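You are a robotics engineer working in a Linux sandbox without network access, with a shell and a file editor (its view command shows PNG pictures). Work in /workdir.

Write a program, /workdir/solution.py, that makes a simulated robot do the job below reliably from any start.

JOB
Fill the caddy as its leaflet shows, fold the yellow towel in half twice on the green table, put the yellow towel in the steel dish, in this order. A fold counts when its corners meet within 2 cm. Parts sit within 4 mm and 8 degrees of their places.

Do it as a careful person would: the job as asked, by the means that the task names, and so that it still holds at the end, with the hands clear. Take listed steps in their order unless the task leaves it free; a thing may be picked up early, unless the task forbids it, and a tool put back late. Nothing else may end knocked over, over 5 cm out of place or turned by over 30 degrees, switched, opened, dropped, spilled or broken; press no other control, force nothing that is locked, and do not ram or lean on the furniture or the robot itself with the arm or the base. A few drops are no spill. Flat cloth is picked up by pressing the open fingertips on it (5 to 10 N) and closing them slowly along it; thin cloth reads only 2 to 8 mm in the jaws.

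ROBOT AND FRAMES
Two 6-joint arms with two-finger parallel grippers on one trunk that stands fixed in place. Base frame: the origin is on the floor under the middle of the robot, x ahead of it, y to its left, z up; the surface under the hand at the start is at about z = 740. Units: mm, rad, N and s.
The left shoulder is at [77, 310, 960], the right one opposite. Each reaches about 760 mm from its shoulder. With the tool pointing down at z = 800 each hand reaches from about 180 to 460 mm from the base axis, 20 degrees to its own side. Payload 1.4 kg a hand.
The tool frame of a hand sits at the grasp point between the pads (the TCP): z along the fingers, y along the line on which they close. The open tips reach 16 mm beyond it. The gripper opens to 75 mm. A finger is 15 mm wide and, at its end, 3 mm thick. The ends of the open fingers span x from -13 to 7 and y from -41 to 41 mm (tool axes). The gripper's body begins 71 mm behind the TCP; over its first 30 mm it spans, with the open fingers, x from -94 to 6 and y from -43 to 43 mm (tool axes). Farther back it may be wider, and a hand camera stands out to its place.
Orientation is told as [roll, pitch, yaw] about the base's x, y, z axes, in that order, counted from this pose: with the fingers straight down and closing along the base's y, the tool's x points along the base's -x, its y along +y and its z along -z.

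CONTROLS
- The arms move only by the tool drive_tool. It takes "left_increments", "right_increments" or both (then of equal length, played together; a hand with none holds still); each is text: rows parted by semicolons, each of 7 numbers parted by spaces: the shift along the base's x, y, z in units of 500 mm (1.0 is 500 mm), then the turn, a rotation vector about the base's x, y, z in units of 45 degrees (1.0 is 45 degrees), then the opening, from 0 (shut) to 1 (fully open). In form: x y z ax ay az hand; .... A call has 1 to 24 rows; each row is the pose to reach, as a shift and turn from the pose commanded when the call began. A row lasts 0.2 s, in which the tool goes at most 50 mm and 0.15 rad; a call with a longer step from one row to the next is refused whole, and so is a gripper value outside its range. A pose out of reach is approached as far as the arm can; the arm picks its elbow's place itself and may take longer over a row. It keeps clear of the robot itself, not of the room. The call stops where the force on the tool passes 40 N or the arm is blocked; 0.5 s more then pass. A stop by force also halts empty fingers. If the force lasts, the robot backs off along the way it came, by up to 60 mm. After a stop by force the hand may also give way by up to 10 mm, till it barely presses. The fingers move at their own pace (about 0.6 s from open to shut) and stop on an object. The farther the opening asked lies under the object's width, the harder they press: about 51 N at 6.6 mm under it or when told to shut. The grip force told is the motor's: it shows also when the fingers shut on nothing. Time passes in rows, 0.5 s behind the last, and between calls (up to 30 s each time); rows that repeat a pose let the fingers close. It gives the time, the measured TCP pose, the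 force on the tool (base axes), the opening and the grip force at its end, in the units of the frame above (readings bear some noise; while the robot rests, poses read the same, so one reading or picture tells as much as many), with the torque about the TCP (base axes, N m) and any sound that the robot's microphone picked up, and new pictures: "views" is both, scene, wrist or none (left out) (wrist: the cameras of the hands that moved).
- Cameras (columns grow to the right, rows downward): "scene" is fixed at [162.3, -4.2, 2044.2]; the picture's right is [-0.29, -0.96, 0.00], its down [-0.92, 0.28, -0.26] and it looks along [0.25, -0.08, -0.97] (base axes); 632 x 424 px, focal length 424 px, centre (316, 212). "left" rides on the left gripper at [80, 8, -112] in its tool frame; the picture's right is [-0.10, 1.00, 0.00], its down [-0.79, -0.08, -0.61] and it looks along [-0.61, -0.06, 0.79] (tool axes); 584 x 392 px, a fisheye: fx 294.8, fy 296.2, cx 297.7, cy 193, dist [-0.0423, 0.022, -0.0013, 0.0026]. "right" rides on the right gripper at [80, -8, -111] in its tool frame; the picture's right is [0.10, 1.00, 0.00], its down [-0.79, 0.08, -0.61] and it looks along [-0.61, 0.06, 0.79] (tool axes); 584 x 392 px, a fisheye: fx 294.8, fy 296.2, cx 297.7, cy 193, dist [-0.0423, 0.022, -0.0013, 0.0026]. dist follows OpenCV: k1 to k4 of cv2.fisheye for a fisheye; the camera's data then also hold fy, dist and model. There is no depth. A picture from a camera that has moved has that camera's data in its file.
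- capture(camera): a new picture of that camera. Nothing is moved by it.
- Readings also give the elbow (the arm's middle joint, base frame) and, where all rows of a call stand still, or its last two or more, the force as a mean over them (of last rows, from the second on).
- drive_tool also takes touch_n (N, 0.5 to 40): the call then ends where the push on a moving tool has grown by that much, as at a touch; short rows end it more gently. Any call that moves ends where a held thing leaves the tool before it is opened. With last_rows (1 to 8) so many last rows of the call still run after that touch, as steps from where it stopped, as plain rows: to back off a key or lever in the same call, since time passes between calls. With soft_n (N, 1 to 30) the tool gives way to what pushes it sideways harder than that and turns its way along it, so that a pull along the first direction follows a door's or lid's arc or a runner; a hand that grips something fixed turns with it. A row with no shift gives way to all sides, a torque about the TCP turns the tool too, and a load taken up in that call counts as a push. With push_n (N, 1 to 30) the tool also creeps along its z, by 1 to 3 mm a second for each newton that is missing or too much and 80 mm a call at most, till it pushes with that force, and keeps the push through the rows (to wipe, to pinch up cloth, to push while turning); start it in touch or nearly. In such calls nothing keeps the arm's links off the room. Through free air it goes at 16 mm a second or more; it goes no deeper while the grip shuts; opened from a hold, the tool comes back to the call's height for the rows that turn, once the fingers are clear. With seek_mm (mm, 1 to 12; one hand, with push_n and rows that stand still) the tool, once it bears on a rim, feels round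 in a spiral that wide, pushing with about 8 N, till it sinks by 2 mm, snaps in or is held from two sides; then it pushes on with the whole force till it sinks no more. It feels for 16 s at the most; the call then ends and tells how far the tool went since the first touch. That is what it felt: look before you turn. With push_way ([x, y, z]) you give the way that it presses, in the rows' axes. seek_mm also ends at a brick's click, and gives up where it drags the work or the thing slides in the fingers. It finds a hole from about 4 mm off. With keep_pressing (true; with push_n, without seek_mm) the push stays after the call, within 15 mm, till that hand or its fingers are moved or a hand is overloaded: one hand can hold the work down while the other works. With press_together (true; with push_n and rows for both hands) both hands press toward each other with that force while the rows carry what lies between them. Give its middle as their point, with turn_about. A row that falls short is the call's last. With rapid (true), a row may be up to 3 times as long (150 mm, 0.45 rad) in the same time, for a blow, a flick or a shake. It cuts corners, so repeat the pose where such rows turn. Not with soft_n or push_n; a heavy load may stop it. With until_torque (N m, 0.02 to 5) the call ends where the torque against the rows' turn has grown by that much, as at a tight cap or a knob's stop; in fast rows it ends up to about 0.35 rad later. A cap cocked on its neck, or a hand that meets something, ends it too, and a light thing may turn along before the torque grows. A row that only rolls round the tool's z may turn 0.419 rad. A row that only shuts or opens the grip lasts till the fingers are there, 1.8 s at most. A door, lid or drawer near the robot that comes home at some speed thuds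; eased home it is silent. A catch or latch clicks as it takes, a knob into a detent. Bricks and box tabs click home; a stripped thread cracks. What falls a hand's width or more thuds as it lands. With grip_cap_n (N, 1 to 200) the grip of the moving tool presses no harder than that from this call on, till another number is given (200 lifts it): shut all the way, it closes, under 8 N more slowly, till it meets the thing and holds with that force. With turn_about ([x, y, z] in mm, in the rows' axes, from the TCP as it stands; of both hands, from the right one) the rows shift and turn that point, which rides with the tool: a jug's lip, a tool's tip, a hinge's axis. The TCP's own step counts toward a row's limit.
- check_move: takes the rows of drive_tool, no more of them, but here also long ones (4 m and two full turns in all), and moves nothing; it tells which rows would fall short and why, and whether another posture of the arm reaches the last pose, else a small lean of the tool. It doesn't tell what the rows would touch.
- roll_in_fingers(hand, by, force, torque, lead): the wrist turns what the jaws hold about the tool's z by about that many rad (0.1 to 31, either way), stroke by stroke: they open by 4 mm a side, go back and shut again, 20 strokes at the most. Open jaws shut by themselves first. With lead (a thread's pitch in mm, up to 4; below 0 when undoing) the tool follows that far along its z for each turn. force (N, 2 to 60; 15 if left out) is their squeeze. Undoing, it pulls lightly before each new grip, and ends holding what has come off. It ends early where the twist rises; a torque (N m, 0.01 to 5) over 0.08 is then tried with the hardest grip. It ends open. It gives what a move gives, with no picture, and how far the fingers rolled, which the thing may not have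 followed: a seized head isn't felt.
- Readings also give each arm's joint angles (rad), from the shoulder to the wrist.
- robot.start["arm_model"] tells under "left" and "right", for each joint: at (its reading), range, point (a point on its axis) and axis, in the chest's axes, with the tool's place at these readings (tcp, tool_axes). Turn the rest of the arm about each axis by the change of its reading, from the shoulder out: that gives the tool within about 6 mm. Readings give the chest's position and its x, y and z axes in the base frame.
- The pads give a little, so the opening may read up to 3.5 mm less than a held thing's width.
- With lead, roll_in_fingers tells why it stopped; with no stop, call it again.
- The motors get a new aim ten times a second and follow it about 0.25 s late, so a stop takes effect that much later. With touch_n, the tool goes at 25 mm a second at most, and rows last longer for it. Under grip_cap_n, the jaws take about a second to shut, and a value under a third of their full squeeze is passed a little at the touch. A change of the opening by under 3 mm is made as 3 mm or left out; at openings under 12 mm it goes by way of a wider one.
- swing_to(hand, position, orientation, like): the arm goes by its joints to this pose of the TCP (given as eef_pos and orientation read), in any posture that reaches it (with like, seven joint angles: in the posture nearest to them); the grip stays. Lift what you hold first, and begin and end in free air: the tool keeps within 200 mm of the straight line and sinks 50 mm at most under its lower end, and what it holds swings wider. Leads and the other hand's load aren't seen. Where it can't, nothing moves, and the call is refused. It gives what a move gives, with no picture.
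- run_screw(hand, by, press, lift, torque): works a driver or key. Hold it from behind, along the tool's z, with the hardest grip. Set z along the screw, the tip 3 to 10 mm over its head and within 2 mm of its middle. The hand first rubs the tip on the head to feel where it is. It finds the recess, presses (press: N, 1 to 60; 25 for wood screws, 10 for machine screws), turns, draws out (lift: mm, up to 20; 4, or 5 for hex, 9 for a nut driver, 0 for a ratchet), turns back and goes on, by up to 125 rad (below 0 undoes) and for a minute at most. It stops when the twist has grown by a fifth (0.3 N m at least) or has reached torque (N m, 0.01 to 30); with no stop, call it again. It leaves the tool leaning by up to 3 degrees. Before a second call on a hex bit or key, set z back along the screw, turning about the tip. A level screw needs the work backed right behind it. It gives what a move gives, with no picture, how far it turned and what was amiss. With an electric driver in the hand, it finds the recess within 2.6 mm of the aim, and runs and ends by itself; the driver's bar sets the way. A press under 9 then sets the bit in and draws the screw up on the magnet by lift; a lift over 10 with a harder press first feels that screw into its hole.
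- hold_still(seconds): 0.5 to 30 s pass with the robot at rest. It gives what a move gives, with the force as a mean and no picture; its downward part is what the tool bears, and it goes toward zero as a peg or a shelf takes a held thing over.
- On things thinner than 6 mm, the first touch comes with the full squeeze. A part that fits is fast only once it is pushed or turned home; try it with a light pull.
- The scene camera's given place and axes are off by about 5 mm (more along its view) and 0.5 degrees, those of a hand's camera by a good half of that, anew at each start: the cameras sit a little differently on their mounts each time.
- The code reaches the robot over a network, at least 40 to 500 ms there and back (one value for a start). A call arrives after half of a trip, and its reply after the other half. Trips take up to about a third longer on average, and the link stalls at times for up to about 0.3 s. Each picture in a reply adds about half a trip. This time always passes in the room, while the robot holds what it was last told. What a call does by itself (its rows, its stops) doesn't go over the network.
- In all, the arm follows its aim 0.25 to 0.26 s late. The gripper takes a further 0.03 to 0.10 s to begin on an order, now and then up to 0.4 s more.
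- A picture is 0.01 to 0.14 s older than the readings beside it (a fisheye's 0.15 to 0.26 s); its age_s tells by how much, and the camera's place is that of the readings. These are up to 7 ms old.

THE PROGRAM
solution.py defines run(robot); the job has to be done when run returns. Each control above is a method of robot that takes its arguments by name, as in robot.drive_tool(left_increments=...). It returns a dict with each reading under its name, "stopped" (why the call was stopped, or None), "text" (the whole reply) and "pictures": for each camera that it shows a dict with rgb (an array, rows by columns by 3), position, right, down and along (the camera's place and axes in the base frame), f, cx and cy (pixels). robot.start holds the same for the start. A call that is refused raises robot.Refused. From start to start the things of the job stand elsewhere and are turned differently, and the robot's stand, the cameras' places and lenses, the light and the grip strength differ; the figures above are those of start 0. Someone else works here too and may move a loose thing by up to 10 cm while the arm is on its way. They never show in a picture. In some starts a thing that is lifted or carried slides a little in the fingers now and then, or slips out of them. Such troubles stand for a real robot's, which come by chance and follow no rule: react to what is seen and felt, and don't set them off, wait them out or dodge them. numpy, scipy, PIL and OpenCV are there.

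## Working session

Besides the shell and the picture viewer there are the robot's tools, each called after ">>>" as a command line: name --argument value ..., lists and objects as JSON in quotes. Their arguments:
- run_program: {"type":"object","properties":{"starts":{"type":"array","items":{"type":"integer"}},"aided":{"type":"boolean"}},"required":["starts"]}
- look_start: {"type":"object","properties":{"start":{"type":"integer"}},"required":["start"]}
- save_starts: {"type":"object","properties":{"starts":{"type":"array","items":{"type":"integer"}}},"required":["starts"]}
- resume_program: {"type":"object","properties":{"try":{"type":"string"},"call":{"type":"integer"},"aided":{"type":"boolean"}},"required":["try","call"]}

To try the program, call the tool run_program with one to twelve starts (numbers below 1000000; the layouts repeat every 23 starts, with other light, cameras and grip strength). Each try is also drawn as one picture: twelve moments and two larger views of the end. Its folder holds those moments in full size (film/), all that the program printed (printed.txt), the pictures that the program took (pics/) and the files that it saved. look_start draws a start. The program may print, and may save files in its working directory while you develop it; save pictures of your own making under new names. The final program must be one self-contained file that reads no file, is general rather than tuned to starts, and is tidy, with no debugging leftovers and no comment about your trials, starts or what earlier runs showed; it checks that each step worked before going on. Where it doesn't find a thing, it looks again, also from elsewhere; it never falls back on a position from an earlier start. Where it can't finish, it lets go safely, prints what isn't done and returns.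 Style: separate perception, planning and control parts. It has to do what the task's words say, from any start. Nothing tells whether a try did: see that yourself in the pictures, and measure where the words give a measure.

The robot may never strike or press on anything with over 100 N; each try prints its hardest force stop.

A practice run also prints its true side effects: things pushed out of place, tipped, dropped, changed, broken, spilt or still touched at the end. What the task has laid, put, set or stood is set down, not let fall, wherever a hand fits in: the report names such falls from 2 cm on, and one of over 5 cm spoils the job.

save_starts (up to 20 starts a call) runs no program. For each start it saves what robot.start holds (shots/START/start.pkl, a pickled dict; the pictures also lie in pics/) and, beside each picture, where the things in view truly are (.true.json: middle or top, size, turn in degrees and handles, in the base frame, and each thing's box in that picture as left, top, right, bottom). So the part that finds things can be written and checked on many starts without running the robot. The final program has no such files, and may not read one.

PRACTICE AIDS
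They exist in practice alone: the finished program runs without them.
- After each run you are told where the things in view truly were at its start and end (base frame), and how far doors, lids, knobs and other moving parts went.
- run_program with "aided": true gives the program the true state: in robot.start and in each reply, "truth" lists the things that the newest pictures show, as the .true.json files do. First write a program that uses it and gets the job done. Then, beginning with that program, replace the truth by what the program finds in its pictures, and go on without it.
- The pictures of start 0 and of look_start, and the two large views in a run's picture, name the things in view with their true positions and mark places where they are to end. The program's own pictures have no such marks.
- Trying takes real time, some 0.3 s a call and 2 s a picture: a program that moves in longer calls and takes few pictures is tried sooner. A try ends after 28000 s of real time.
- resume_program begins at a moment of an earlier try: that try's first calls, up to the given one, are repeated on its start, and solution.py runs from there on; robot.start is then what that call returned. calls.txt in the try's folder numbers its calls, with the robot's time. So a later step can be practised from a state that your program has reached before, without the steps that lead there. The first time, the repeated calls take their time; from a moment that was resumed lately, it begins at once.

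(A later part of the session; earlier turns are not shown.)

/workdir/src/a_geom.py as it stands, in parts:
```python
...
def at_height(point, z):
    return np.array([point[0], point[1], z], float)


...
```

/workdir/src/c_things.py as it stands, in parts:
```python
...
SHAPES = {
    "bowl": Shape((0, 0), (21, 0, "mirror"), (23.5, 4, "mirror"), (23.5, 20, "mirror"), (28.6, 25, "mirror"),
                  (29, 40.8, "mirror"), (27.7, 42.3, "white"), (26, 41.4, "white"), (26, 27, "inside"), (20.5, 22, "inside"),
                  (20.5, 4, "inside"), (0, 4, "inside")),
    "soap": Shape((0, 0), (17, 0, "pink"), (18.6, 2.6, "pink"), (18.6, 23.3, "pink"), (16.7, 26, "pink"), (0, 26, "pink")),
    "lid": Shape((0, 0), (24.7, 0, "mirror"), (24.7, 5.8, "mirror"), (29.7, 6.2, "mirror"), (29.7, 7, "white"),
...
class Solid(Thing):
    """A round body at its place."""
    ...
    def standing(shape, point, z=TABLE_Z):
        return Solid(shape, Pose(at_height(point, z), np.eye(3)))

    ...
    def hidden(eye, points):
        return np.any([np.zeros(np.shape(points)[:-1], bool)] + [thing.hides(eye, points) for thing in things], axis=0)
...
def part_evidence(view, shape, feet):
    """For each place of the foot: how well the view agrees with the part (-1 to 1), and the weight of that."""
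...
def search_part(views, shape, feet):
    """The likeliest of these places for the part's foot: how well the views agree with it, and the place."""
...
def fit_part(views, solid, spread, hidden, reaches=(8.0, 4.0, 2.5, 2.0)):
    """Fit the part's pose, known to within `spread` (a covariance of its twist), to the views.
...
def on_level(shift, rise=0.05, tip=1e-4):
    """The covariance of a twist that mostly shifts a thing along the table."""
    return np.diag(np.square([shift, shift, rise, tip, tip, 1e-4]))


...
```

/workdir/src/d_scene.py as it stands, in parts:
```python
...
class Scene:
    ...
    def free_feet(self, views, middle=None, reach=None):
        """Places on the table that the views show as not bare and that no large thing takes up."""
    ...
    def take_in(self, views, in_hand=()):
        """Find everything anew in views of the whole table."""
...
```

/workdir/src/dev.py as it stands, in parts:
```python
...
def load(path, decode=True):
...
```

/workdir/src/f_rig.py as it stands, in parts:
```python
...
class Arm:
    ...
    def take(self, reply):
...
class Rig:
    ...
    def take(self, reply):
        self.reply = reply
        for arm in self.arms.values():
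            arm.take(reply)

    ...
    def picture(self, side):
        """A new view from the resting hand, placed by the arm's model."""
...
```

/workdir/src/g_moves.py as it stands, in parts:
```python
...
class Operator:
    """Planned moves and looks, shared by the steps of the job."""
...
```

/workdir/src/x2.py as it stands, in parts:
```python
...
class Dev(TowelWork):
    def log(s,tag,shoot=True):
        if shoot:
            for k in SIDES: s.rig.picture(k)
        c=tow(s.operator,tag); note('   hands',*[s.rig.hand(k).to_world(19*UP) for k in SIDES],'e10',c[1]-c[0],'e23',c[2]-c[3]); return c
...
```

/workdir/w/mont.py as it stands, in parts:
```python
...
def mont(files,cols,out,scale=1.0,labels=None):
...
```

```bash
cd /workdir && cat src/d_scene.py; sed -n '/def caddy_push/,$p' src/e_transfer.py
```

```text
from d_towel import *  # build: drop

# ======================================================================================
# Perception: the scene as a whole
# ======================================================================================
# The plate that carries the arms reaches out over the table.
PLATE = Block.box(Pose((0.0, 0.0, 841.0), np.eye(3)), (168.0, 500.0, 16.0))
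HOLE_DEPTH = 17.0
# Where each part belongs, in the leaflet's order: its hole, and its foot's height above that hole's floor.
SEATS = {"bowl": ("bowl", 0.0), "soap": ("bowl", 4.0), "lid": ("bowl", 36.0), "wax": ("wax", 0.0),
         "oil": ("oil", 0.0), "talc": ("talc", 0.0), "flask": ("flask", 0.0), "brush": ("brush", 0.0)}


def seat_in_caddy(name):
    hole, rise = SEATS[name]
    return Pose((*CADDY_HOLES[hole][:2], rise - HOLE_DEPTH), np.eye(3))


class Scene:
    """Where the things are, kept up to date from the views."""

    def __init__(self, calibration):
        self.calibration = calibration
        self.things = {}
        self.seated = {}
        self.lost = set()

    @property
    def empty_holes(self):
        return [name for name in CADDY_HOLES if name not in self.seated]

    def seat(self, name):
        return self.calibration.caddy @ seat_in_caddy(name)

    def hidden(self, *but, held=()):
        return hidden_by([thing for name, thing in self.things.items() if name not in but] + [PLATE, *held])

    def follow_caddy(self):
        caddy = self.calibration.caddy
        half_height = (CADDY_TOP - TABLE_Z) / 2
        self.things["caddy"] = Block.box(caddy.shifted(-half_height * UP), (*CADDY_HALF, half_height))
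        for name, place in self.seated.items():
            self.things[name] = Solid(SHAPES[name], caddy @ place)

    def align(self, view, held=()):
        """Place the view exactly, by the caddy and the table's edges. Tells whether the caddy was where it is thought to be."""
        found = self.calibration.absorb(view, self.empty_holes, self.hidden("caddy", held=held))
        if self.calibration.has_caddy:
            self.follow_caddy()
        return found

    def find_caddy(self, views, held=()):
        """Search the views for the caddy (near its last place, if it had one), and confirm it by its edges."""
        calibration = self.calibration
        known, last = calibration.has_caddy, calibration.state[calibration.CADDY].copy()
        grid = Grid(last[:2] - 250.0, last[:2] + 250.0, 3.0) if known else Grid((50.0, -750.0), (800.0, 750.0), 4.0)
        yaws = last[2] + np.arange(-0.9, 0.91, 0.075) if known else np.arange(0.0, 2 * math.pi, 0.1)
        for view in views:
            score, place = search_caddy(view, grid, yaws, self.empty_holes)
            if score > 0.3:
                calibration.set_caddy(place)
                self.follow_caddy()
                if self.align(view, held):
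                    return True
        calibration.set_caddy(last)
        calibration.has_caddy = known
        self.follow_caddy()
        return False

    def free_feet(self, views, middle=None, reach=None):
        """Places on the table that the views show as not bare and that no large thing takes up."""
        points = table_grid(self.calibration, 5.0).points(TABLE_Z).reshape(-1, 3)
        keep = top_view(views, points, "table") < 0.62
        keep &= np.any([np.isfinite(view.colours(points)[:, 0]) for view in views], axis=0)
        for name in {"caddy", "dish", "leaflet"} & set(self.things):
            keep &= self.things[name].distance(points + 5.0 * UP) > 3.0
        return points[keep if middle is None else keep & (np.linalg.norm(points - middle, axis=1) < reach)]

    def find_part(self, name, views, feet):
        """Search these places for a loose part; tells whether it was found."""
        for _ in range(3):
            score, foot = search_part(views, SHAPES[name], feet) if len(feet) else (0.0, None)
            if score < 0.3:
                break
            near = sorted(views, key=lambda view: -part_evidence(view, SHAPES[name], foot[None])[1][0])[:3]
            part, share = fit_part(near, Solid.standing(SHAPES[name], foot), on_level(4.0), self.hidden(name, "towel"))
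            if share > 0.45:
                self.things[name] = part
                self.lost.discard(name)
                return True
            feet = feet[np.linalg.norm(feet - foot, axis=1) > 15.0]
        self.lost.add(name)
        return False

    def take_in(self, views, in_hand=()):
        """Find everything anew in views of the whole table."""
        self.things = {}
        for view in views:
            self.calibration.place(view)
        if not self.find_caddy(views):
            self.things = {}
            return
        for view in views:
            self.align(view)
        if not self.calibration.has_table:
            self.calibration.set_table(search_table(views))
            for view in views + views:
                self.align(view)
        for name, search in (("dish", search_dish), ("leaflet", search_leaflet)):
            thing = search(views, self.calibration)
            self.things.update({name: thing} if thing else {})
        feet = self.free_feet(views)
        for name in SEATS:
            if name not in self.seated and name not in in_hand:
                self.find_part(name, views, feet)
        towel = TowelMap(self.calibration.table.p, TABLE_HALF[1], 4.0)
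        for view in views:
            towel.add(view)
        if towel.area:
            self.things["towel"] = Heap(towel)

    def check_parts(self, view, held=()):
        """See whether the loose parts that the view should show are still there, and follow those that are not."""
        for name in [name for name in SEATS if name in self.things and name not in self.seated]:
            part = self.things[name]
            axis = part.pose.to_world(np.outer((0.1, 0.5, 0.9), part.shape.height * UP))
            agreement, weight = part_evidence(view, part.shape, part.pose.p[None])
            if weight[0] < 0.45 or self.hidden(name, held=held)(view.camera.pose.p, axis).any():
                continue
            fitted, share = fit_part([view], part, on_level(3.0), self.hidden(name, held=held))
            if share > 0.45:
                self.things[name] = fitted
            elif agreement[0] < 0.25:
                self.find_part(name, [view], self.free_feet([view], part.pose.p, 130.0))

    def shows_soap_in_bowl(self, view):
        """Whether the bowl stands in its hole and is pink where the seated soap has its top."""
        seat = self.seat("soap")
        top = seat.to_world(Curve.circle((0.0, 0.0, SHAPES["soap"].height), 10.0, 24).points)
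        pink = likeness(view.colours(top), COLOUR_NAMES.index("pink"))
        bowl = fit_part([view], self.things["bowl"], on_level(1.0, 1.0, 0.02), hidden_by([PLATE]), (4.0, 2.5, 2.0))
        note('soap', np.sum(pink > 0.1), np.isfinite(pink).sum(), np.nanmedian(pink), bowl[1])
        return np.sum(pink > 0.05) >= max(8, 0.7 * np.isfinite(pink).sum()) and bowl[1] > 0.3
    def caddy_push(self, y):
        """The hand that slides the filled caddy farthest toward this y, with its first and last pose; or None.

        The open fingers push on an end of the caddy, with their straight edges or, tilted, with their sloping ones.
        """
        space, caddy = self.space, self.scene.calibration.caddy
        need = y - caddy.p[1]
        way = caddy.R[:, 0] * np.sign(caddy.R[1, 0] * need)
        face = at_height(caddy.p - way * CADDY_HALF[0], TABLE_Z + 11.0)
        square = rot_z(math.atan(way[0] / way[1]))
        pushes = []
        for side, (sign, tilt), off in itertools.product(SIDES, ((-1, 0.0), (-1, -0.15), (1, 0.6), (1, 0.75)), (0.0, 12.0)):
            touch = tip_pose(face - 7.0 * way + (off, 0.0, 0.0), hand_axes(bearing(sign * way), tilt))
            first = touch.shifted(-12.0 * way)
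            room = min(space.clearance(side, pose, FULL_OPENING, ignore=("caddy", "towel", "arm"))
                       for pose in (touch, first.shifted(50.0 * UP), first))
            if room < 3.0 or not all(space.reaches(side, first.shifted(rise * UP), 0.1) for rise in (0.0, 50.0)):
                continue
            for share in (1.0, 0.8, 0.6, 0.4, 0.2):
                last = Pose(caddy.p + (0.0, share * need, 0.0), square) @ touch.shifted(-caddy.p)
                if all(space.reaches(side, pose, 0.1) and space.clearance(
                        side, pose, FULL_OPENING, ignore=(*SEATS, "caddy", "towel", "arm")) > 3.0
                       for pose in straight(touch, last) + [last.shifted(50.0 * UP - 12.0 * way)]):
                    pushes.append((10.0 * share - abs(tilt) + 0.02 * min(room, 15.0) - 0.01 * off, side, first, last))
                    break
        return max(pushes, key=lambda push: push[0])[1:] if pushes else None

    def transfer(self, name, shunned=()):
        """The best way to take the part so that it can be put in its seat, or else be set down somewhere handier."""
        picks = [(side, tilt, self.pick(side, name, tilt)) for side, tilt in itertools.product(SIDES, TILTS)]
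        for finish in (self.place, self.set_down):
            transfers = []
            for side, tilt, pick in picks:
                end = pick and finish(side, name, pick.pose.inverse() @ self.scene.things[name].pose)
                if end:
                    merit = pick.merit + end.merit - 6.0 * abs(tilt - 0.1) - 6.0 * shunned.count(side)
                    transfers.append(Transfer(side, pick, merit))
            if transfers:
                return best_of(transfers)
        return None
```

```bash
cd /workdir && python - <<'E'
import sys; sys.path.insert(0,'src'); sys.path.insert(0,'w'); import dev,cv2; from mont import mont
ims=[];lab=[]
for s,ns in ((3,(91,)),(8,(96,99)),(6,(3,5,6,8,12,14))):
    L=dev.load(f'runs/018_start{s}/log.pkl',False)
    for n in ns:
        for c,p in L[n][3]['pictures'].items(): ims.append(cv2.imdecode(p['rgb'],1)[...,::-1].copy()); lab.append(f'{s} {n}{c[0]}')
mont(ims,3,'w/a.png',scale=1,labels=lab)
E
sed -n '/^class Calibration/,$p' src/b_calib.py
```

```text
class Calibration:
    """A Kalman filter over both arms' errors and the poses of the table and the caddy."""

    TABLE = slice(2 * ArmErrors.SIZE, 2 * ArmErrors.SIZE + 3)
    CADDY = slice(2 * ArmErrors.SIZE + 3, 2 * ArmErrors.SIZE + 6)
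    STEPS = np.array([0.01] * 3 + [1e-4] * 3 + [0.01, 0.01, 1e-4] * 2)

    def __init__(self, kinematics):
        self.errors = {side: ArmErrors(kinematics[side]) for side in SIDES}
        self.slices = {side: slice(k * ArmErrors.SIZE, (k + 1) * ArmErrors.SIZE) for k, side in enumerate(SIDES)}
        self.state = np.concatenate([ArmErrors.TYPICAL, ArmErrors.TYPICAL, np.zeros(6)])
        self.covariance = np.diag(np.concatenate([ArmErrors.SPREAD, ArmErrors.SPREAD, np.ones(6)]) ** 2)
        self.mounts = {}
        self.has_table = self.has_caddy = False

    @property
    def caddy(self):
        return caddy_pose(self.state[self.CADDY])

    @property
    def table(self):
        return table_pose(self.state[self.TABLE])

    def inside_table(self, points):
        """How far inside the table's edges the points lie."""
        return np.min(TABLE_HALF - np.abs(self.table.to_local(points)[..., :2]), axis=-1)

    def _restart(self, part, values, spread):
        self.state[part] = values
        self.covariance[part, :] = self.covariance[:, part] = 0.0
        self.covariance[part, part] = np.diag(np.square(spread))

    def set_table(self, values):
        self._restart(self.TABLE, values, (30.0, 30.0, 0.05))
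        self.has_table = True

    def set_caddy(self, values):
        self._restart(self.CADDY, values, (25.0, 25.0, 0.1))
        self.has_caddy = True

    def loosen_caddy(self, shift):
        self.covariance[self.CADDY, self.CADDY] += np.diag(np.square((shift, shift, shift / 100)))

    def true_tool(self, side, read, q):
        return self.errors[side].true_tool(read, q, self.state[self.slices[side]])

    def reading_for(self, side, wanted):
        """The pose that the arm must read for its hand truly to be at `wanted`."""
        read = wanted
        for _ in range(2):
            true = self.true_tool(side, read, self.errors[side].kinematics.inverse(read)[0])
            read = wanted @ true.inverse() @ read
        return read

    def place(self, view):
        """Give the view the pose that the arm's model predicts."""
        view.tool = self.true_tool(view.side, view.tool_read, view.q)
        view.camera = view.camera.at(view.tool @ self.mounts[view.side])
        view.slack = Pose(np.zeros(3), np.eye(3))

    def _prior(self, view):
        slopes = self.errors[view.side].slopes(view.q, view.camera.pose.p)
        link = np.zeros((12, len(self.state)))
        link[:6, self.slices[view.side]] = slopes
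        link[6:, self.TABLE.start:] = np.eye(6)
        prior = link @ self.covariance @ link.T
        prior[:6, :6] += slopes[:, :6] @ slopes[:, :6].T * ArmErrors.PLAY ** 2 + np.diag([0.1] * 3 + [1e-7] * 3)
        return link, prior

    def _scene(self, view, local, outline):
        camera = view.camera.at(view.camera.pose.nudged(local[:6]))
        caddy = outline.placed(caddy_pose(self.state[self.CADDY] + local[9:]))
        return camera, Curve.join([caddy, table_outline(self.state[self.TABLE] + local[6:9])])

    def _match(self, view, prior, guess, outline, hidden, with_caddy):
        """Fit the outlines to the picture: the local state, its covariance, and the caddy's seen and matched points."""
        count = len(outline.points)
        red, green = np.ascontiguousarray(view.rgb[..., 0]), greenness(view.rgb)
        local, covariance, information = guess, prior, np.linalg.inv(prior)
        seen = matched = 0
        for caddy_reach, table_reach, spread in ((7, 0, 2.0), (4, 30, 1.5), (3, 14, 1.0), (2, 5, 0.5), (2, 2, 0.3)):
            camera, curve = self._scene(view, local, outline)
            pixels, normals = curve.in_picture(camera)
            sight = curve.points - camera.pose.p
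            length = np.linalg.norm(sight, axis=1)
            usable = np.isfinite(sample(red, pixels)) & ~hidden(camera.pose.p, curve.points)
            usable &= (-sight[:, 2] > 0.25 * length) & (length < 750)
            usable[:count] &= with_caddy
            usable[count:] &= (np.sum(sight * curve.outward, axis=1)[count:] > 3.0) & self.has_table & (table_reach > 0)
            on_caddy = falling_edges(red, pixels[:count], normals[:count], caddy_reach, 14.0)
            on_table = falling_edges(green, pixels[count:], normals[count:], max(table_reach, 2), 8.0)
            edges, sound = (np.concatenate(pair) for pair in zip(on_caddy, on_table))
            sound[count:] &= is_table(sample(view.rgb, edges[count:] - 3 * normals[count:]))
            sound[count:] &= sample(green, edges[count:] + 3 * normals[count:]) < 7
            sound &= usable
            if sound.sum() < 8:
                continue
            widths = np.where(np.arange(len(sound)) < count, spread, 1.5 * spread + table_reach / 6)[sound]

            def residuals(state):
                camera, curve = self._scene(view, state, outline)
                return np.sum((camera.project(curve.points[sound]) - edges[sound]) * normals[sound], axis=1)

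            local, covariance, errors = robust_fit(residuals, local, information, self.STEPS, widths, 2.5, 4)
            seen, matched = usable[:count].sum(), np.sum(np.abs(errors[:sound[:count].sum()]) < 0.7)
        return local, covariance, seen, matched

    def absorb(self, view, empty, hidden):
        """Refine the view's pose and learn from it. Tells whether the caddy was seen (None: not in view)."""
        self.place(view)
        outline = caddy_outline(empty)
        guess, found = np.zeros(12), None
        link, prior = self._prior(view)
        points = self.caddy.to_world(outline.points)
        in_view = np.isfinite(view.colours(points)[:, 0]) & ~hidden(view.camera.pose.p, points)
        sight = self.caddy.p - view.camera.pose.p
        if self.has_caddy and in_view.sum() >= 50 and -sight[2] > 0.3 * np.linalg.norm(sight):
            shift = np.hstack([np.eye(3), -skew(sight)])[:2] @ np.eye(12)[:6] - np.eye(12)[9:11]
            doubt = math.sqrt(np.trace(shift @ prior @ shift.T))
            if doubt > 2.5:
                reach = min(3.5 * doubt, 60.0) + 140
                grid = Grid(self.caddy.p[:2] - reach, self.caddy.p[:2] + reach, 2.0)
                turns = np.linspace(-1, 1, 7) * 2 * math.sqrt(prior[5, 5] + prior[11, 11])
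                place = search_caddy(view, grid, self.state[self.CADDY][2] + turns, empty)[1]
                shift = np.vstack([shift, np.eye(12)[5] - np.eye(12)[11]])
                miss = self.state[self.CADDY] - place
                guess = prior @ shift.T @ np.linalg.solve(shift @ prior @ shift.T + np.diag((1.0, 1.0, 4e-4)), miss)
            local, covariance, seen, matched = self._match(view, prior, guess, outline, hidden, True)
            found = matched >= max(30, 0.5 * seen) and local @ np.linalg.solve(prior, local) < 60
        if not found:
            local, covariance, _, _ = self._match(view, prior, np.zeros(12), outline, hidden, False)
            if local @ np.linalg.solve(prior, local) > 40:
                return found
        refined = view.camera.pose.nudged(local[:6])
        gain = self.covariance @ link.T @ np.linalg.inv(prior)
        self.state += gain @ local
        self.covariance -= gain @ (prior - covariance) @ gain.T
        self.place(view)
        view.slack = view.camera.pose @ refined.inverse()
        view.camera = view.camera.at(refined)
        view.tool = refined @ self.mounts[view.side].inverse()
        return found
```

View /workdir/w/a.png

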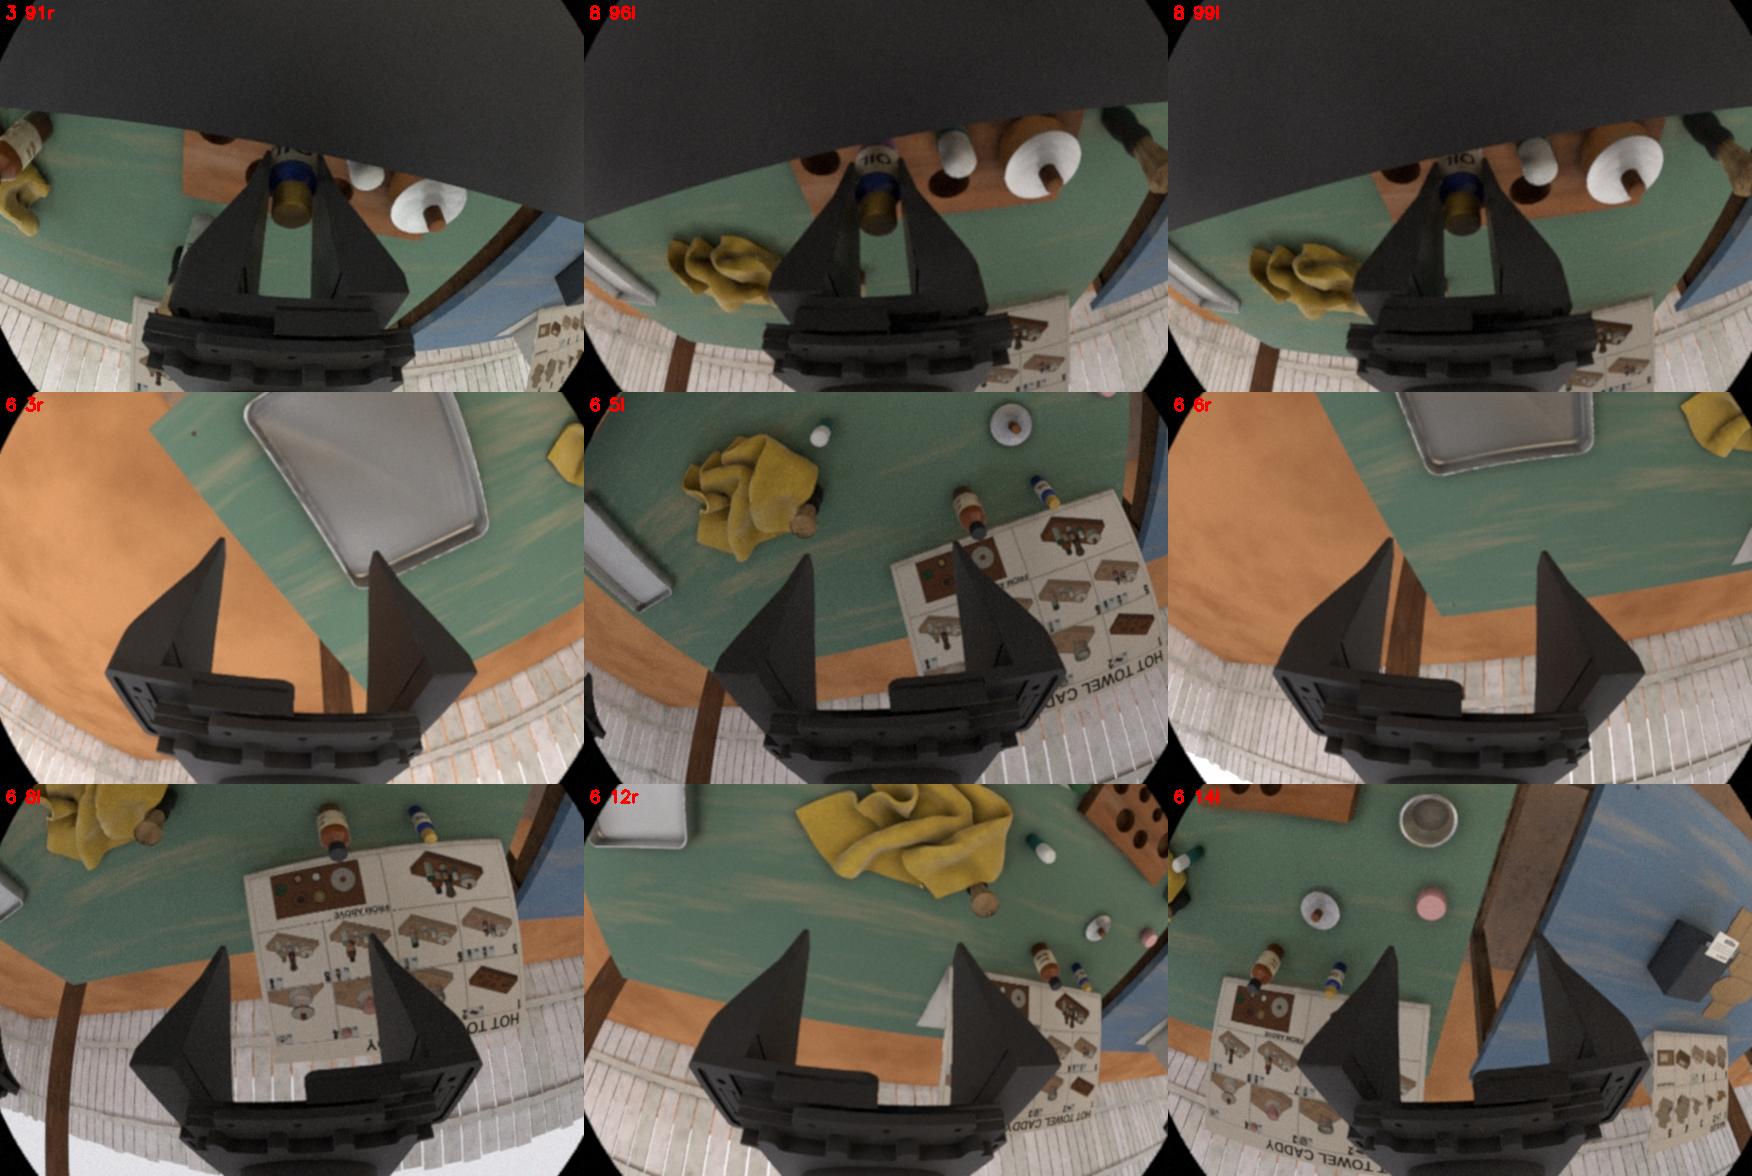

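```bash
cd /workdir && sed -n '/^COLOURS\|^def likeness/,/^def search_dish/p' src/c_things.py | head -230; sed -n '1,/def caddy_push/p' src/e_transfer.py
```

```text
COLOURS = {
    "table": ((-0.21, -0.14, 4.92), (0.05, 0.04, 0.2)),
    "mirror": ((-0.2, -0.18, 4.5), (0.1, 0.08, 0.3)),
    "steel": ((0.0, -0.03, 5.0), (0.06, 0.07, 0.35)),
    "inside": ((0.02, -0.06, 4.6), (0.06, 0.06, 0.3)),
    "white": ((-0.02, 0.01, 5.3), (0.06, 0.06, 0.25)),
    "mint": ((-0.08, -0.08, 5.1), (0.05, 0.05, 0.25)),
    "cream": ((0.05, -0.16, 5.0), (0.06, 0.07, 0.28)),
    "paper": ((0.05, -0.08, 5.15), (0.06, 0.06, 0.25)),
    "pink": ((0.23, 0.0, 5.2), (0.06, 0.06, 0.35)),
    "teal": ((-0.68, -0.08, 4.3), (0.22, 0.07, 0.25)),
    "blue": ((-0.27, 0.52, 4.05), (0.14, 0.24, 0.3)),
    "yellow": ((0.16, -0.62, 5.15), (0.06, 0.15, 0.25)),
    "green": ((-0.55, -0.32, 4.65), (0.14, 0.1, 0.25)),
    "amber": ((0.48, -0.42, 4.3), (0.18, 0.2, 0.27)),
    "brown": ((0.37, -0.38, 4.5), (0.09, 0.12, 0.33)),
    "tan": ((0.17, -0.3, 4.82), (0.06, 0.07, 0.25)),
    "black": ((-0.07, -0.02, 3.95), (0.1, 0.1, 0.35)),
}
COLOUR_NAMES = list(COLOURS)
COLOUR_MEANS, COLOUR_SPREADS = np.array(list(COLOURS.values())).transpose(1, 0, 2)
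TABLE_COLOUR, MIRROR_COLOUR, NOTHING = 0, 1, -1


def tones(rgb):
    logs = np.log(rgb + 10.0)
    return np.stack([logs[..., 0] - logs[..., 1], logs[..., 2] - logs[..., 1], logs[..., 1]], axis=-1)


def likeness(rgb, colour):
    """How well pixels suit a colour (an index, or an array of them): from 0 to 1."""
    return (1.0 + np.sum(((tones(rgb) - COLOUR_MEANS[colour]) / COLOUR_SPREADS[colour]) ** 2, axis=-1) / 8.0) ** -3


def line_of_sight(eye, points):
    """Unit rays from the eye to the points, and their lengths."""
    rays = np.asarray(points, float) - eye
    lengths = np.linalg.norm(rays, axis=-1)
    return rays / lengths[..., None], lengths


class Thing:
    """Something that takes up room: it tells its distance from points, and which points it hides from an eye."""

    def gap(self, balls):
        return np.min(self.distance(balls[:, :3]) - balls[:, 3])


class Block(Thing):
    """A convex solid, given by the normals of its faces and their distances from the pose's origin."""

    def __init__(self, pose, normals, distances):
        self.pose, self.normals, self.distances = pose, np.array(normals, float), np.array(distances, float)

    @staticmethod
    def box(pose, half):
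        return Block(pose, np.vstack([np.eye(3), -np.eye(3)]), np.tile(half, 2))

    def distance(self, points):
        return np.max(self.pose.to_local(points) @ self.normals.T - self.distances, axis=-1)

    def hides(self, eye, points, slack=2.0):
        start = self.normals @ self.pose.to_local(eye) - self.distances - slack
        rise = self.pose.to_local(points) @ self.normals.T - self.distances - slack - start
        share = -start / np.where(np.abs(rise) < 1e-9, 1e-9, rise)
        enter, leave = np.where(rise < 0, share, 0.0).max(axis=-1), np.where(rise < 0, 1.0, share).min(axis=-1)
        return enter < np.minimum(leave, 0.97)


class Shape:
    """A round body, outlined by (radius, height, colour of the stretch that ends there) from its foot up."""

    def __init__(self, *outline):
        self.corners = np.array([corner[:2] for corner in outline], float)
        self.colours = np.array([COLOUR_NAMES.index(corner[2]) for corner in outline[1:]] + [NOTHING])
        self.radius, self.height = self.corners.max(axis=0)
        self.outside = self.corners[:int(np.argmax(self.corners[:, 1])) + 1]

    def balls(self):
        """Small balls (x, y, z, radius) all over the outside."""
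        levels = np.unique(np.round([*np.arange(0.0, self.height, 12.0), *self.outside[:, 1]]))
        rings = [Curve.circle((0.0, 0.0, z), self.radius_at(z + 0.3) - 1.0, int(self.radius / 2) + 4).points for z in levels]
        return np.column_stack([np.vstack(rings), np.full(sum(map(len, rings)), 1.5)])

    def radius_at(self, z):
        return np.interp(z, self.outside[:, 1], self.outside[:, 0])

    def cast(self, eye, rays):
        """How far unit rays from the eye (own frame) go till they meet the body, and the colours that they meet."""
        (r0, z0), (dr, dz) = self.corners[:-1].T, np.diff(self.corners, axis=0).T
        dz = np.where(np.abs(dz) < 0.01, 0.01, dz)
        radius, growth = r0 + dr / dz * (eye[2] - z0), dr / dz * rays[..., 2:]
        a = np.sum(rays[..., :2] ** 2, axis=-1, keepdims=True) - growth ** 2
        b = (rays[..., :2] @ eye[:2])[..., None] - radius * growth
        square = b * b - a * (eye[:2] @ eye[:2] - radius ** 2)
        depths = np.full(square.shape, np.inf)
        for sign in (1.0, -1.0):
            depth = (sign * np.sqrt(np.maximum(square, 0.0)) - b) / np.where(np.abs(a) < 1e-12, 1e-12, a)
            share = (eye[2] + depth * rays[..., 2:] - z0) / dz
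            depths = np.where((square > 0) & (share >= 0) & (share <= 1) & (depth > 0), np.minimum(depth, depths), depths)
        depth = depths.min(axis=-1)
        return depth, self.colours[np.where(np.isfinite(depth), depths.argmin(axis=-1), -1)]

    def curves(self, eye):
        """The rims, and the lines along which the sides turn away from the eye (own frame)."""
        curves = [Curve.circle((0.0, 0.0, z), r, int(2.5 * r) + 8) for r, z in self.corners if r > 0]
        for (r0, z0), (r1, z1) in zip(self.outside[:-1], self.outside[1:]):
            cosine = (r0 + (r1 - r0) * (eye[2] - z0) / max(z1 - z0, 1e-6)) / math.hypot(eye[0], eye[1])
            for sign in (1.0, -1.0) if abs(cosine) < 1 and z1 - z0 > 2.5 else ():
                spoke = heading(bearing(eye) + sign * math.acos(cosine))
                ends = r0 * spoke + z0 * UP, r1 * spoke + z1 * UP
                curves.append(Curve.line(0.9 * ends[0] + 0.1 * ends[1], 0.1 * ends[0] + 0.9 * ends[1], spoke, 2.5))
        return Curve.join(curves)

    @functools.lru_cache(maxsize=None)
    def spots(self, elevation):
        """Points that a far eye toward +x sees at this elevation, on the body and just beside it, with their colours."""
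        back, up = rot((0.0, -elevation, 0.0))[:, [0, 2]].T
        span = 2 * self.radius * math.sin(elevation) + self.height * math.cos(elevation)
        step = math.sqrt(2 * self.radius * span / 55)
        plane = np.mgrid[-14:15, -14:15].transpose(1, 2, 0) * step @ np.array([(0.0, 1.0, 0.0), up])
        eye = self.height / 2 * UP + 350.0 * back
        rays = line_of_sight(eye, plane + self.height / 2 * UP)[0]
        depth, colours = self.cast(eye, rays)
        gap, nearest = ndimage.distance_transform_edt(colours == NOTHING, return_indices=True)
        beside = (gap > 1.1) & (gap < 2.1) & (np.indices(gap.shape).sum(axis=0) % 2 == 0)
        points = eye + rays * depth[tuple(nearest)][..., None]
        return points[gap == 0], colours[gap == 0], points[beside], colours[tuple(nearest)][beside]


SHAPES = {
    "bowl": Shape((0, 0), (21, 0, "mirror"), (23.5, 4, "mirror"), (23.5, 20, "mirror"), (28.6, 25, "mirror"),
                  (29, 40.8, "mirror"), (27.7, 42.3, "white"), (26, 41.4, "white"), (26, 27, "inside"), (20.5, 22, "inside"),
                  (20.5, 4, "inside"), (0, 4, "inside")),
    "soap": Shape((0, 0), (17, 0, "pink"), (18.6, 2.6, "pink"), (18.6, 23.3, "pink"), (16.7, 26, "pink"), (0, 26, "pink")),
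    "lid": Shape((0, 0), (24.7, 0, "mirror"), (24.7, 5.8, "mirror"), (29.7, 6.2, "mirror"), (29.7, 7, "white"),
                 (6.9, 11.1, "white"), (6.9, 24.2, "brown"), (5.5, 26, "brown"), (0, 26, "brown")),
    "wax": Shape((0, 0), (10.3, 0, "teal"), (10.9, 0.8, "teal"), (10.9, 33.8, "teal"), (9.9, 33.8, "teal"),
                 (9.9, 52.6, "white"), (7.5, 55.9, "white"), (0, 55.9, "white")),
    "oil": Shape((0, 0), (10.8, 0, "blue"), (11.4, 0.9, "blue"), (11.4, 18.2, "blue"), (11.4, 39.9, "cream"),
                 (11.4, 44.6, "blue"), (7.6, 49.8, "blue"), (8.5, 50.4, "yellow"), (8.5, 63.2, "yellow"),
                 (7.9, 63.8, "yellow"), (0, 63.8, "yellow")),
    "talc": Shape((0, 0), (13.2, 0, "steel"), (14, 1.3, "steel"), (14, 19.5, "steel"), (14, 57.5, "mint"),
                  (14, 65.6, "steel"), (14.1, 65.7, "green"), (14.1, 72.9, "green"), (11.8, 75.1, "green"),
                  (0, 75.1, "green")),
    "flask": Shape((0, 0), (17, 0, "amber"), (18, 1.8, "amber"), (18, 21, "amber"), (18, 51.6, "cream"),
                   (18, 60.8, "amber"), (7.8, 72.6, "amber"), (7.8, 75.8, "amber"), (10.4, 76.1, "black"),
                   (10.4, 88.8, "black"), (9.5, 90, "black"), (0, 90, "black")),
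    "brush": Shape((0, 0), (14.1, 0, "black"), (15, 1.4, "black"), (15, 21, "black"), (12.4, 31.8, "black"),
                   (14.1, 40.5, "black"), (12.3, 46.6, "black"), (9.8, 46.8, "black"), (16.7, 80.8, "tan"),
                   (11.2, 88.7, "tan"), (0, 91, "tan")),
}


class Solid(Thing):
    """A round body at its place."""

    def __init__(self, shape, pose):
        self.shape, self.pose = shape, pose

    @staticmethod
    def standing(shape, point, z=TABLE_Z):
        return Solid(shape, Pose(at_height(point, z), np.eye(3)))

    def distance(self, points):
        local = self.pose.to_local(points)
        spot = np.stack([np.hypot(local[..., 0], local[..., 1]), local[..., 2]], axis=-1)
        offsets, sides = spot[..., None, :] - self.shape.corners[:-1], np.diff(self.shape.corners, axis=0)
        share = np.clip(np.sum(offsets * sides, axis=-1) / (np.sum(sides ** 2, axis=-1) + 1e-9), 0.0, 1.0)
        gap = np.linalg.norm(offsets - share[..., None] * sides, axis=-1).min(axis=-1)
        level = offsets[..., 1] / np.where(sides[:, 1] == 0, 1e-9, sides[:, 1])
        walls_beyond = np.sum((level >= 0) & (level < 1) & (offsets[..., 0] < level * sides[:, 0]), axis=-1)
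        return np.where(walls_beyond % 2, -gap, gap)

    def gap(self, balls):
        local = self.pose.to_local(balls[:, :3])
        rough = np.maximum(np.hypot(local[:, 0], local[:, 1]) - self.shape.radius, local[:, 2] - self.shape.height)
        rough -= balls[:, 3]
        return rough.min() if rough.min() > 30.0 else min(30.0, super().gap(balls[rough <= 30.0]))

    def hides(self, eye, points, slack=2.0):
        eye = self.pose.to_local(eye)
        rays, lengths = line_of_sight(eye, self.pose.to_local(points))
        middle = self.shape.height / 2 * UP - eye
        near = np.linalg.norm(np.cross(rays, middle), axis=-1) < math.hypot(self.shape.height / 2, self.shape.radius) + slack
        hidden = np.zeros(lengths.shape, bool)
        for shift in np.array([(1, 0, 0.7), (-1, 0, 0.7), (0, 1, -0.7), (0, -1, -0.7)]) * slack if near.any() else ():
            hidden[near] |= self.shape.cast(eye + shift, rays[near])[0] < lengths[near] - slack - 1.0
        return hidden


def hidden_by(things):
    """A test of which points these things hide from an eye."""
    def hidden(eye, points):
        return np.any([np.zeros(np.shape(points)[:-1], bool)] + [thing.hides(eye, points) for thing in things], axis=0)
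    return hidden


def part_evidence(view, shape, feet):
    """For each place of the foot: how well the view agrees with the part (-1 to 1), and the weight of that."""
    sight, lengths = line_of_sight(view.camera.pose.p, feet + shape.height / 2 * UP)
    levels = np.round(np.arcsin(-sight[:, 2]) / 0.2).astype(int)
    agreement, weight = np.zeros(len(feet)), np.zeros(len(feet))
    for level in np.unique(levels[(levels >= 2) & (lengths < 650)]):
        chosen = (levels == level) & (lengths < 650)
        back = -sight[chosen] * (1, 1, 0) / (np.hypot(sight[chosen, 0], sight[chosen, 1])[:, None] + 1e-9)
        axes = np.stack([back, np.cross(UP, back), np.broadcast_to(UP, back.shape)], axis=1)
        on, on_colours, beside, beside_colours = shape.spots(min(level * 0.2, 1.5))
        on, on_colours = on[on_colours != MIRROR_COLOUR], on_colours[on_colours != MIRROR_COLOUR]
        inner, outer = (view.colours(feet[chosen, None] + points @ axes) for points in (on, beside))
        shares = np.bincount(on_colours)[on_colours] ** -0.5
        shares /= shares.sum()
        fits = np.sqrt(likeness(inner, on_colours)) * (1.0 - likeness(inner, TABLE_COLOUR))
        spills = np.sqrt(likeness(outer, beside_colours)) * (1.0 - np.sqrt(likeness(outer, TABLE_COLOUR)))
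        seen = np.isfinite(fits) @ shares
        agreement[chosen] = np.nan_to_num(fits) @ shares / (seen + 1e-6) - 0.7 * np.nan_to_num(spills).mean(axis=1)
        weight[chosen] = seen ** 2 * (300.0 / np.maximum(lengths[chosen], 250.0)) ** 2
    return agreement, weight


def search_part(views, shape, feet):
    """The likeliest of these places for the part's foot: how well the views agree with it, and the place."""
    def scores(places):
        agreement, weight = np.array([part_evidence(view, shape, places) for view in views]).transpose(1, 0, 2)
        return np.sum(agreement * weight, axis=0) / (weight.sum(axis=0) + 0.15)

    best = feet[np.argsort(-scores(feet))[:8]]
    fine = (best[:, None] + [(x, y, 0.0) for x in (-2.0, 0.0, 2.0) for y in (-2.0, 0.0, 2.0)]).reshape(-1, 3)
    values = scores(fine)
    return float(values.max()), fine[values.argmax()]
from e_space import *  # build: drop

# ======================================================================================
# Planning: taking a part from one place to another
# ======================================================================================
# Heights above a part's foot: of the fingertips, and of the middle of the stretch that the pads hold.
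GRIPS = {"bowl": (25.0, 34.0), "soap": (15.0, 21.0), "lid": (12.5, 19.5), "wax": (34.0, 44.0),
         "oil": (27.0, 37.0), "talc": (45.0, 57.0), "flask": (38.0, 50.0), "brush": (64.0, 77.0)}
HOLES_BEYOND = 215.0
TILTS = (-0.15, 0.0, 0.12, 0.25, 0.4, 0.55, 0.7, 0.85)
TURNS = np.radians([0, 15, -15, 30, -30, 45, -45, 60, -60, 75, -75, 90, -90, 105, -105])


def grip_width(name):
    return 2 * SHAPES[name].radius_at(GRIPS[name][1])


def grip_pose(name, foot, yaw, tilt):
    """The hand that holds the upright part with its foot at this point."""
    tips, middle = GRIPS[name]
    hand = tip_pose(np.asarray(foot) + tips * UP, hand_axes(yaw, tilt))
    z = np.arange(FINGER_TIP, -15.0, -0.5)
    pad = hand.to_world(np.stack([np.maximum((6.5 + finger_far_edge(z)) / 2, -5.0), 0 * z, z], axis=1))
    centre = pad[np.argmin(np.abs(pad[:, 2] - foot[2] - middle))]
    return hand.shifted(at_height(foot - centre, 0.0))


class Stop:
    """Where a hand takes or leaves a part: its pose, the pose above it, its opening, and how good that is."""

    def __init__(self, pose, above, opening, merit):
        self.pose, self.above, self.opening, self.merit = pose, above, opening, merit
        self.shortfall = 0.0


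class Transfer:
    def __init__(self, side, pick, merit):
        self.side, self.pick, self.merit = side, pick, merit


def best_of(choices):
    return max(filter(None, choices), key=lambda choice: choice.merit, default=None)


class TransferPlanner:
    """Chooses the hand, its tilt and its turns at both ends so that the part stays upright and nothing is touched."""

    def __init__(self, space):
        self.space, self.scene = space, space.scene

    def stop(self, side, name, pose, plays, ignore=(), least=3.0):
        """The stop at this pose, with the fingers clear of the part by the widest of the plays that fits; or None."""
        space, kinematics = self.space, self.space.kinematics[side]
        above = pose.shifted((SHAPES[name].height - GRIPS[name][0] + 18.0) * UP)
        if not space.reaches(side, pose, 0.12) or not space.reaches(side, above, 0.06):
            return None
        ease = 5.0 * min(kinematics.margin(above), 0.4) - 1.2 * abs(kinematics.inverse(pose)[0][5])
        for play in plays:
            opening = min(FULL_OPENING, grip_width(name) + 2 * play)
            room = min(space.clearance(side, place, opening, ignore=(name, "arm", "towel", *ignore))
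                       for place in (pose, pose.toward(above, 0.5), above))
            if room >= least + 0.5 * (play - plays[-1]):
                towel = self.scene.things.get("towel")
                soft = 0.0 if towel is None else min(0.0, towel.gap(space.balls(side, pose, opening)))
                return Stop(pose, above, opening, min(room, 10.0) + play + 0.2 * soft + ease)
        return None

    def pick(self, side, name, tilt):
        """The best stop at the part, which stands upright or nearly so."""
        part = self.scene.things[name].pose
        yaws = self.space.kinematics[side].azimuth(part.p) + TURNS
        lean = Pose(part.p, rot(np.cross(UP, part.R[:, 2])))
        ignore = ("bowl",) if name in ("soap", "lid") and part.p[2] > TABLE_Z + 5.0 else ()
        return best_of(self.stop(side, name, lean @ grip_pose(name, np.zeros(3), yaw, tilt), (8.0, 5.0), ignore)
                       for yaw in yaws)

    def upright_poses(self, side, foot, grip):
        """Hand poses all round that hold the part, gripped at `grip` in the tool frame, upright on this point."""
        hand = Pose(foot, np.eye(3)) @ grip.inverse()
        first = self.space.kinematics[side].azimuth(foot) - bearing(np.cross(hand.R[:, 1], UP))
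        return [Pose(foot, rot_z(first + turn)) @ grip.inverse() for turn in TURNS]

    def place(self, side, name, grip):
        """The best stop that leaves the part in its seat, or as little short of it as the fingers can go."""
        seat = self.scene.seat(name).p
        if name != "soap":
            ignore = ("caddy", "bowl") if name == "lid" else ("caddy",)
            return best_of(self.stop(side, name, pose, (6.0, 3.5), ignore) for pose in self.upright_poses(side, seat, grip))
        for shortfall in np.arange(0.0, 24.1, 3.0):
            stop = best_of(self.stop(side, name, pose, (1.5,), least=1.0)
                           for pose in self.upright_poses(side, seat + shortfall * UP, grip)[::2])
            if stop is not None:
                stop.shortfall, stop.merit = shortfall, stop.merit - 0.5 * shortfall - 8.0 * (shortfall > 16.0)
                return stop
        return None

    def free_spots(self, name):
        """Places on the table where the part could stand clear of the other things, the handiest first."""
        spots = Grid((260.0, -350.0), (500.0, 450.0), 30.0).points(TABLE_Z).reshape(-1, 3)
        room = np.min([thing.distance(spots + 8.0 * UP) for key, thing in self.scene.things.items() if key != name]
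                      + [self.scene.calibration.inside_table(spots) - 30.0], axis=0) - SHAPES[name].radius
        handy = np.minimum(room, 60.0) - 0.15 * np.linalg.norm((spots - (350.0, 100.0, 0.0))[:, :2], axis=1)
        return [spots[k] for k in np.argsort(-handy) if room[k] > 20.0]

    def set_down(self, side, name, grip):
        """The best stop that leaves the part upright on a free spot of the table."""
        for spot in self.free_spots(name)[:12]:
            stop = best_of(self.stop(side, name, pose, (6.0,)) for pose in self.upright_poses(side, spot, grip))
            if stop is not None:
                return stop
        return None

    def caddy_pull(self):
        """The hand, its pose on the wall at the bowl's hole, and the shift that gets the holes clear of the plate.

        None if they are clear as it is.
        """
        space, caddy = self.space, self.scene.calibration.caddy
        need = HOLES_BEYOND - min(self.scene.seat(name).p[0] for name in CADDY_HOLES)
        if need < 7.0:
            return None
        x, y, radius = CADDY_HOLES["bowl"]
        wall = caddy.to_world(((x - radius - CADDY_HALF[0]) / 2, y, -11.0))
        hand = tip_pose(wall, hand_axes(bearing(caddy.R[:, 1] * np.sign(caddy.R[0, 1])), -0.1))
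        rim = np.column_stack([caddy.to_world(caddy_outline(()).points) - 15.0 * UP, np.ones(len(caddy_outline(()).points))])
        parts = [thing for name, thing in self.scene.things.items() if name not in ("caddy", "towel")]
        pulls = []
        for side, ahead, across in itertools.product(SIDES, (1.0, 0.7), (0.0, 15.0, -15.0, 30.0, -30.0)):
            shift = np.array([ahead * need, across, 0.0])
            if all(space.reaches(side, hand.shifted(step)) for step in (shift, 40.0 * UP)):
                room = min(thing.gap(rim + (*shift, 0.0)) for thing in parts)
                room = min(room, space.clearance(side, hand.shifted(shift), 40.0, ignore=("caddy", "towel", "arm")) + 8.0)
                merit = min(room, 20.0) + 20.0 * ahead - 0.1 * abs(across) + 5.0 * min(space.kinematics[side].margin(hand), 0.5)
                pulls.append((merit, side, hand, shift))
        return max(pulls, key=lambda pull: pull[0])[1:] if pulls else None

    def caddy_push(self, y):
```

```bash
cd /workdir && cat > w/s3.py <<'E'
import sys,pickle,types; sys.path.insert(0,'/workdir/src')
from x2 import *
def views_of(run,a,b):
    L=dev.load(f'/workdir/runs/{run}/log.pkl'); op=Operator(types.SimpleNamespace(start=L[0][3])); V=[]
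    for n,name,kw,r in L[1:b+1]:
        if name=='drive_tool': op.rig.take(r)
        elif n>=a: op.rig.robot=types.SimpleNamespace(capture=lambda camera:r); V.append(op.rig.picture(kw['camera']))
    T={t['name']:t for l in L[:b+1] for t in (l[3].get('truth') or [])}
    return op,V,T
NAMES=dict(bowl='lather bowl',soap='soap cake',lid='bowl lid',wax='wax stick',oil='beard oil',talc='talc shaker',flask='aftershave flask',brush='lather brush')
if __name__=='__main__':
  for run in sys.argv[1:]:
    op,V,T=views_of(run,1,15); sc=op.scene; sc.take_in(V); feet=sc.free_feet(V); out=run+' lost '+str(sc.lost)
    for k,nm in NAMES.items():
        p=at_height(T[nm]['centre'],740); s,f=search_part(V,SHAPES[k],feet[np.linalg.norm(feet-p,axis=1)<12]) if (np.linalg.norm(feet-p,axis=1)<12).any() else (-1,p)
        s2,f2=search_part(V,SHAPES[k],feet[np.linalg.norm(feet-p,axis=1)>30])
        near=sorted(V,key=lambda v:-part_evidence(v,SHAPES[k],f[None])[1][0])[:3]
        sh=fit_part(near,Solid.standing(SHAPES[k],f),on_level(4.0),sc.hidden(k,'towel'))[1]
        out+=f' | {k} {s:.2f}/{s2:.2f} {sh:.2f}'
    print(out)
E
sed -n '/^def on_level/,/^def search_dish/p' src/c_things.py; python w/s3.py 018_start6 018_start0 012_start13
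```

```text
def on_level(shift, rise=0.05, tip=1e-4):
    """The covariance of a twist that mostly shifts a thing along the table."""
    return np.diag(np.square([shift, shift, rise, tip, tip, 1e-4]))


DISH_HALF = np.array([142.5, 107.5, 15.0])
LEAFLET_HALF = np.array([96.5, 210.0])
LEAFLET_HEIGHT = 266.0


def top_view(views, points, colour):
    """How well the points suit a colour, as a mean over the views that see them, the steeper ones foremost."""
    total, weights = np.zeros(points.shape[:-1]), np.zeros(points.shape[:-1])
    for view in views:
        suits = np.sqrt(likeness(view.colours(points), COLOUR_NAMES.index(colour)))
        weight = np.isfinite(suits) * np.clip(-line_of_sight(view.camera.pose.p, points)[0][..., 2] - 0.3, 0, 1) ** 2
        total, weights = total + np.nan_to_num(suits) * weight, weights + weight
    return total / (weights + 0.01)


def search_slab(layer, grid, yaws, half, ring):
    """The best match (score from -1 to 1, level pose) of a rectangle that is positive in the layer.

    `ring` tells for points in the rectangle's frame whether the layer is to be negative there.
    """
    cells = int((math.hypot(*half) + 30.0) / grid.cell)
    offsets = (np.stack(np.indices((2 * cells + 1,) * 2), axis=-1) - cells) * grid.cell
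    best = (-np.inf, None)
    for yaw in yaws:
        local = offsets @ rot_z(yaw)[:2, :2]
        beyond = np.max(np.abs(local) - half, axis=-1)
        inside, outside = beyond < 0, (beyond > 0) & (beyond < 20.0) & ring(local)
        kernel = 0.5 * (inside / inside.sum() - outside / outside.sum())
        score = cv2.filter2D(layer.astype(np.float32), -1, kernel.astype(np.float32), borderType=cv2.BORDER_CONSTANT)
        cell = np.unravel_index(score.argmax(), score.shape)
        if score[cell] > best[0]:
            best = (float(score[cell]), Pose(grid.place(cell, TABLE_Z), grid.frame.R @ rot_z(yaw)))
    return best


def table_grid(calibration, cell):
    return Grid(-TABLE_HALF, TABLE_HALF, cell, calibration.table)


def search_dish(views, calibration):
018_start6 lost {'brush'} | bowl 0.70/0.35 0.89 | soap 0.69/0.20 0.61 | lid 0.74/0.26 0.87 | wax 0.65/0.28 0.87 | oil 0.55/0.23 0.72 | talc 0.61/0.23 0.64 | flask 0.61/0.28 0.62 | brush 0.45/0.25 0.36
018_start0 lost set() | bowl 0.69/0.35 1.00 | soap 0.73/0.17 0.68 | lid 0.74/0.20 1.00 | wax 0.60/0.30 0.77 | oil 0.51/0.26 0.82 | talc 0.57/0.23 0.76 | flask 0.71/0.30 0.80 | brush 0.69/0.19 0.86
012_start13 lost set() | bowl 0.63/0.35 0.95 | soap 0.74/0.20 0.62 | lid 0.65/0.30 0.77 | wax 0.68/0.30 0.87 | oil 0.47/0.26 0.81 | talc 0.72/0.28 0.61 | flask 0.64/0.27 0.65 | brush 0.69/0.22 0.73
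```

```bash
cd /workdir && sed -n '/^def fit_part/,/^def on_level/p' src/c_things.py; grep -n "def part_edges\|def .*edges" src/*.py
```

```text
def fit_part(views, solid, spread, hidden, reaches=(8.0, 4.0, 2.5, 2.0)):
    """Fit the part's pose, known to within `spread` (a covariance of its twist), to the views.

    Gives the part at its new place, and the share of its visible outlines that the pictures bear out.
    """
    state, information, share = np.zeros(6), np.linalg.inv(spread), 0.0
    for reach in reaches:
        trial = Solid(solid.shape, solid.pose.nudged(state))
        found = [part_edges(view, trial, reach, hidden) for view in views]
        if sum(len(edges[0]) for edges in found) < 8:
            return solid, 0.0

        def residuals(twist):
            pose = solid.pose.nudged(twist)
            return np.concatenate([np.sum((view.camera.project(pose.to_world(points)) - edges) * normals, axis=1)
                                   for view, (points, edges, normals, _) in zip(views, found)])

        steps = np.array([0.01] * 3 + [1e-4] * 3)
        state, _, errors = robust_fit(residuals, state, information, steps, max(0.5, reach / 4), 2.0, 4)
        share = np.sum(np.abs(errors) < 1.0) / max(20, sum(edges[3] for edges in found))
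    return Solid(solid.shape, solid.pose.nudged(state)), share


def on_level(shift, rise=0.05, tip=1e-4):
src/b_calib.py:119:def falling_edges(image, pixels, normals, reach, least, inside_over=None):
src/c_things.py:239:def part_edges(view, solid, reach, hidden):
```

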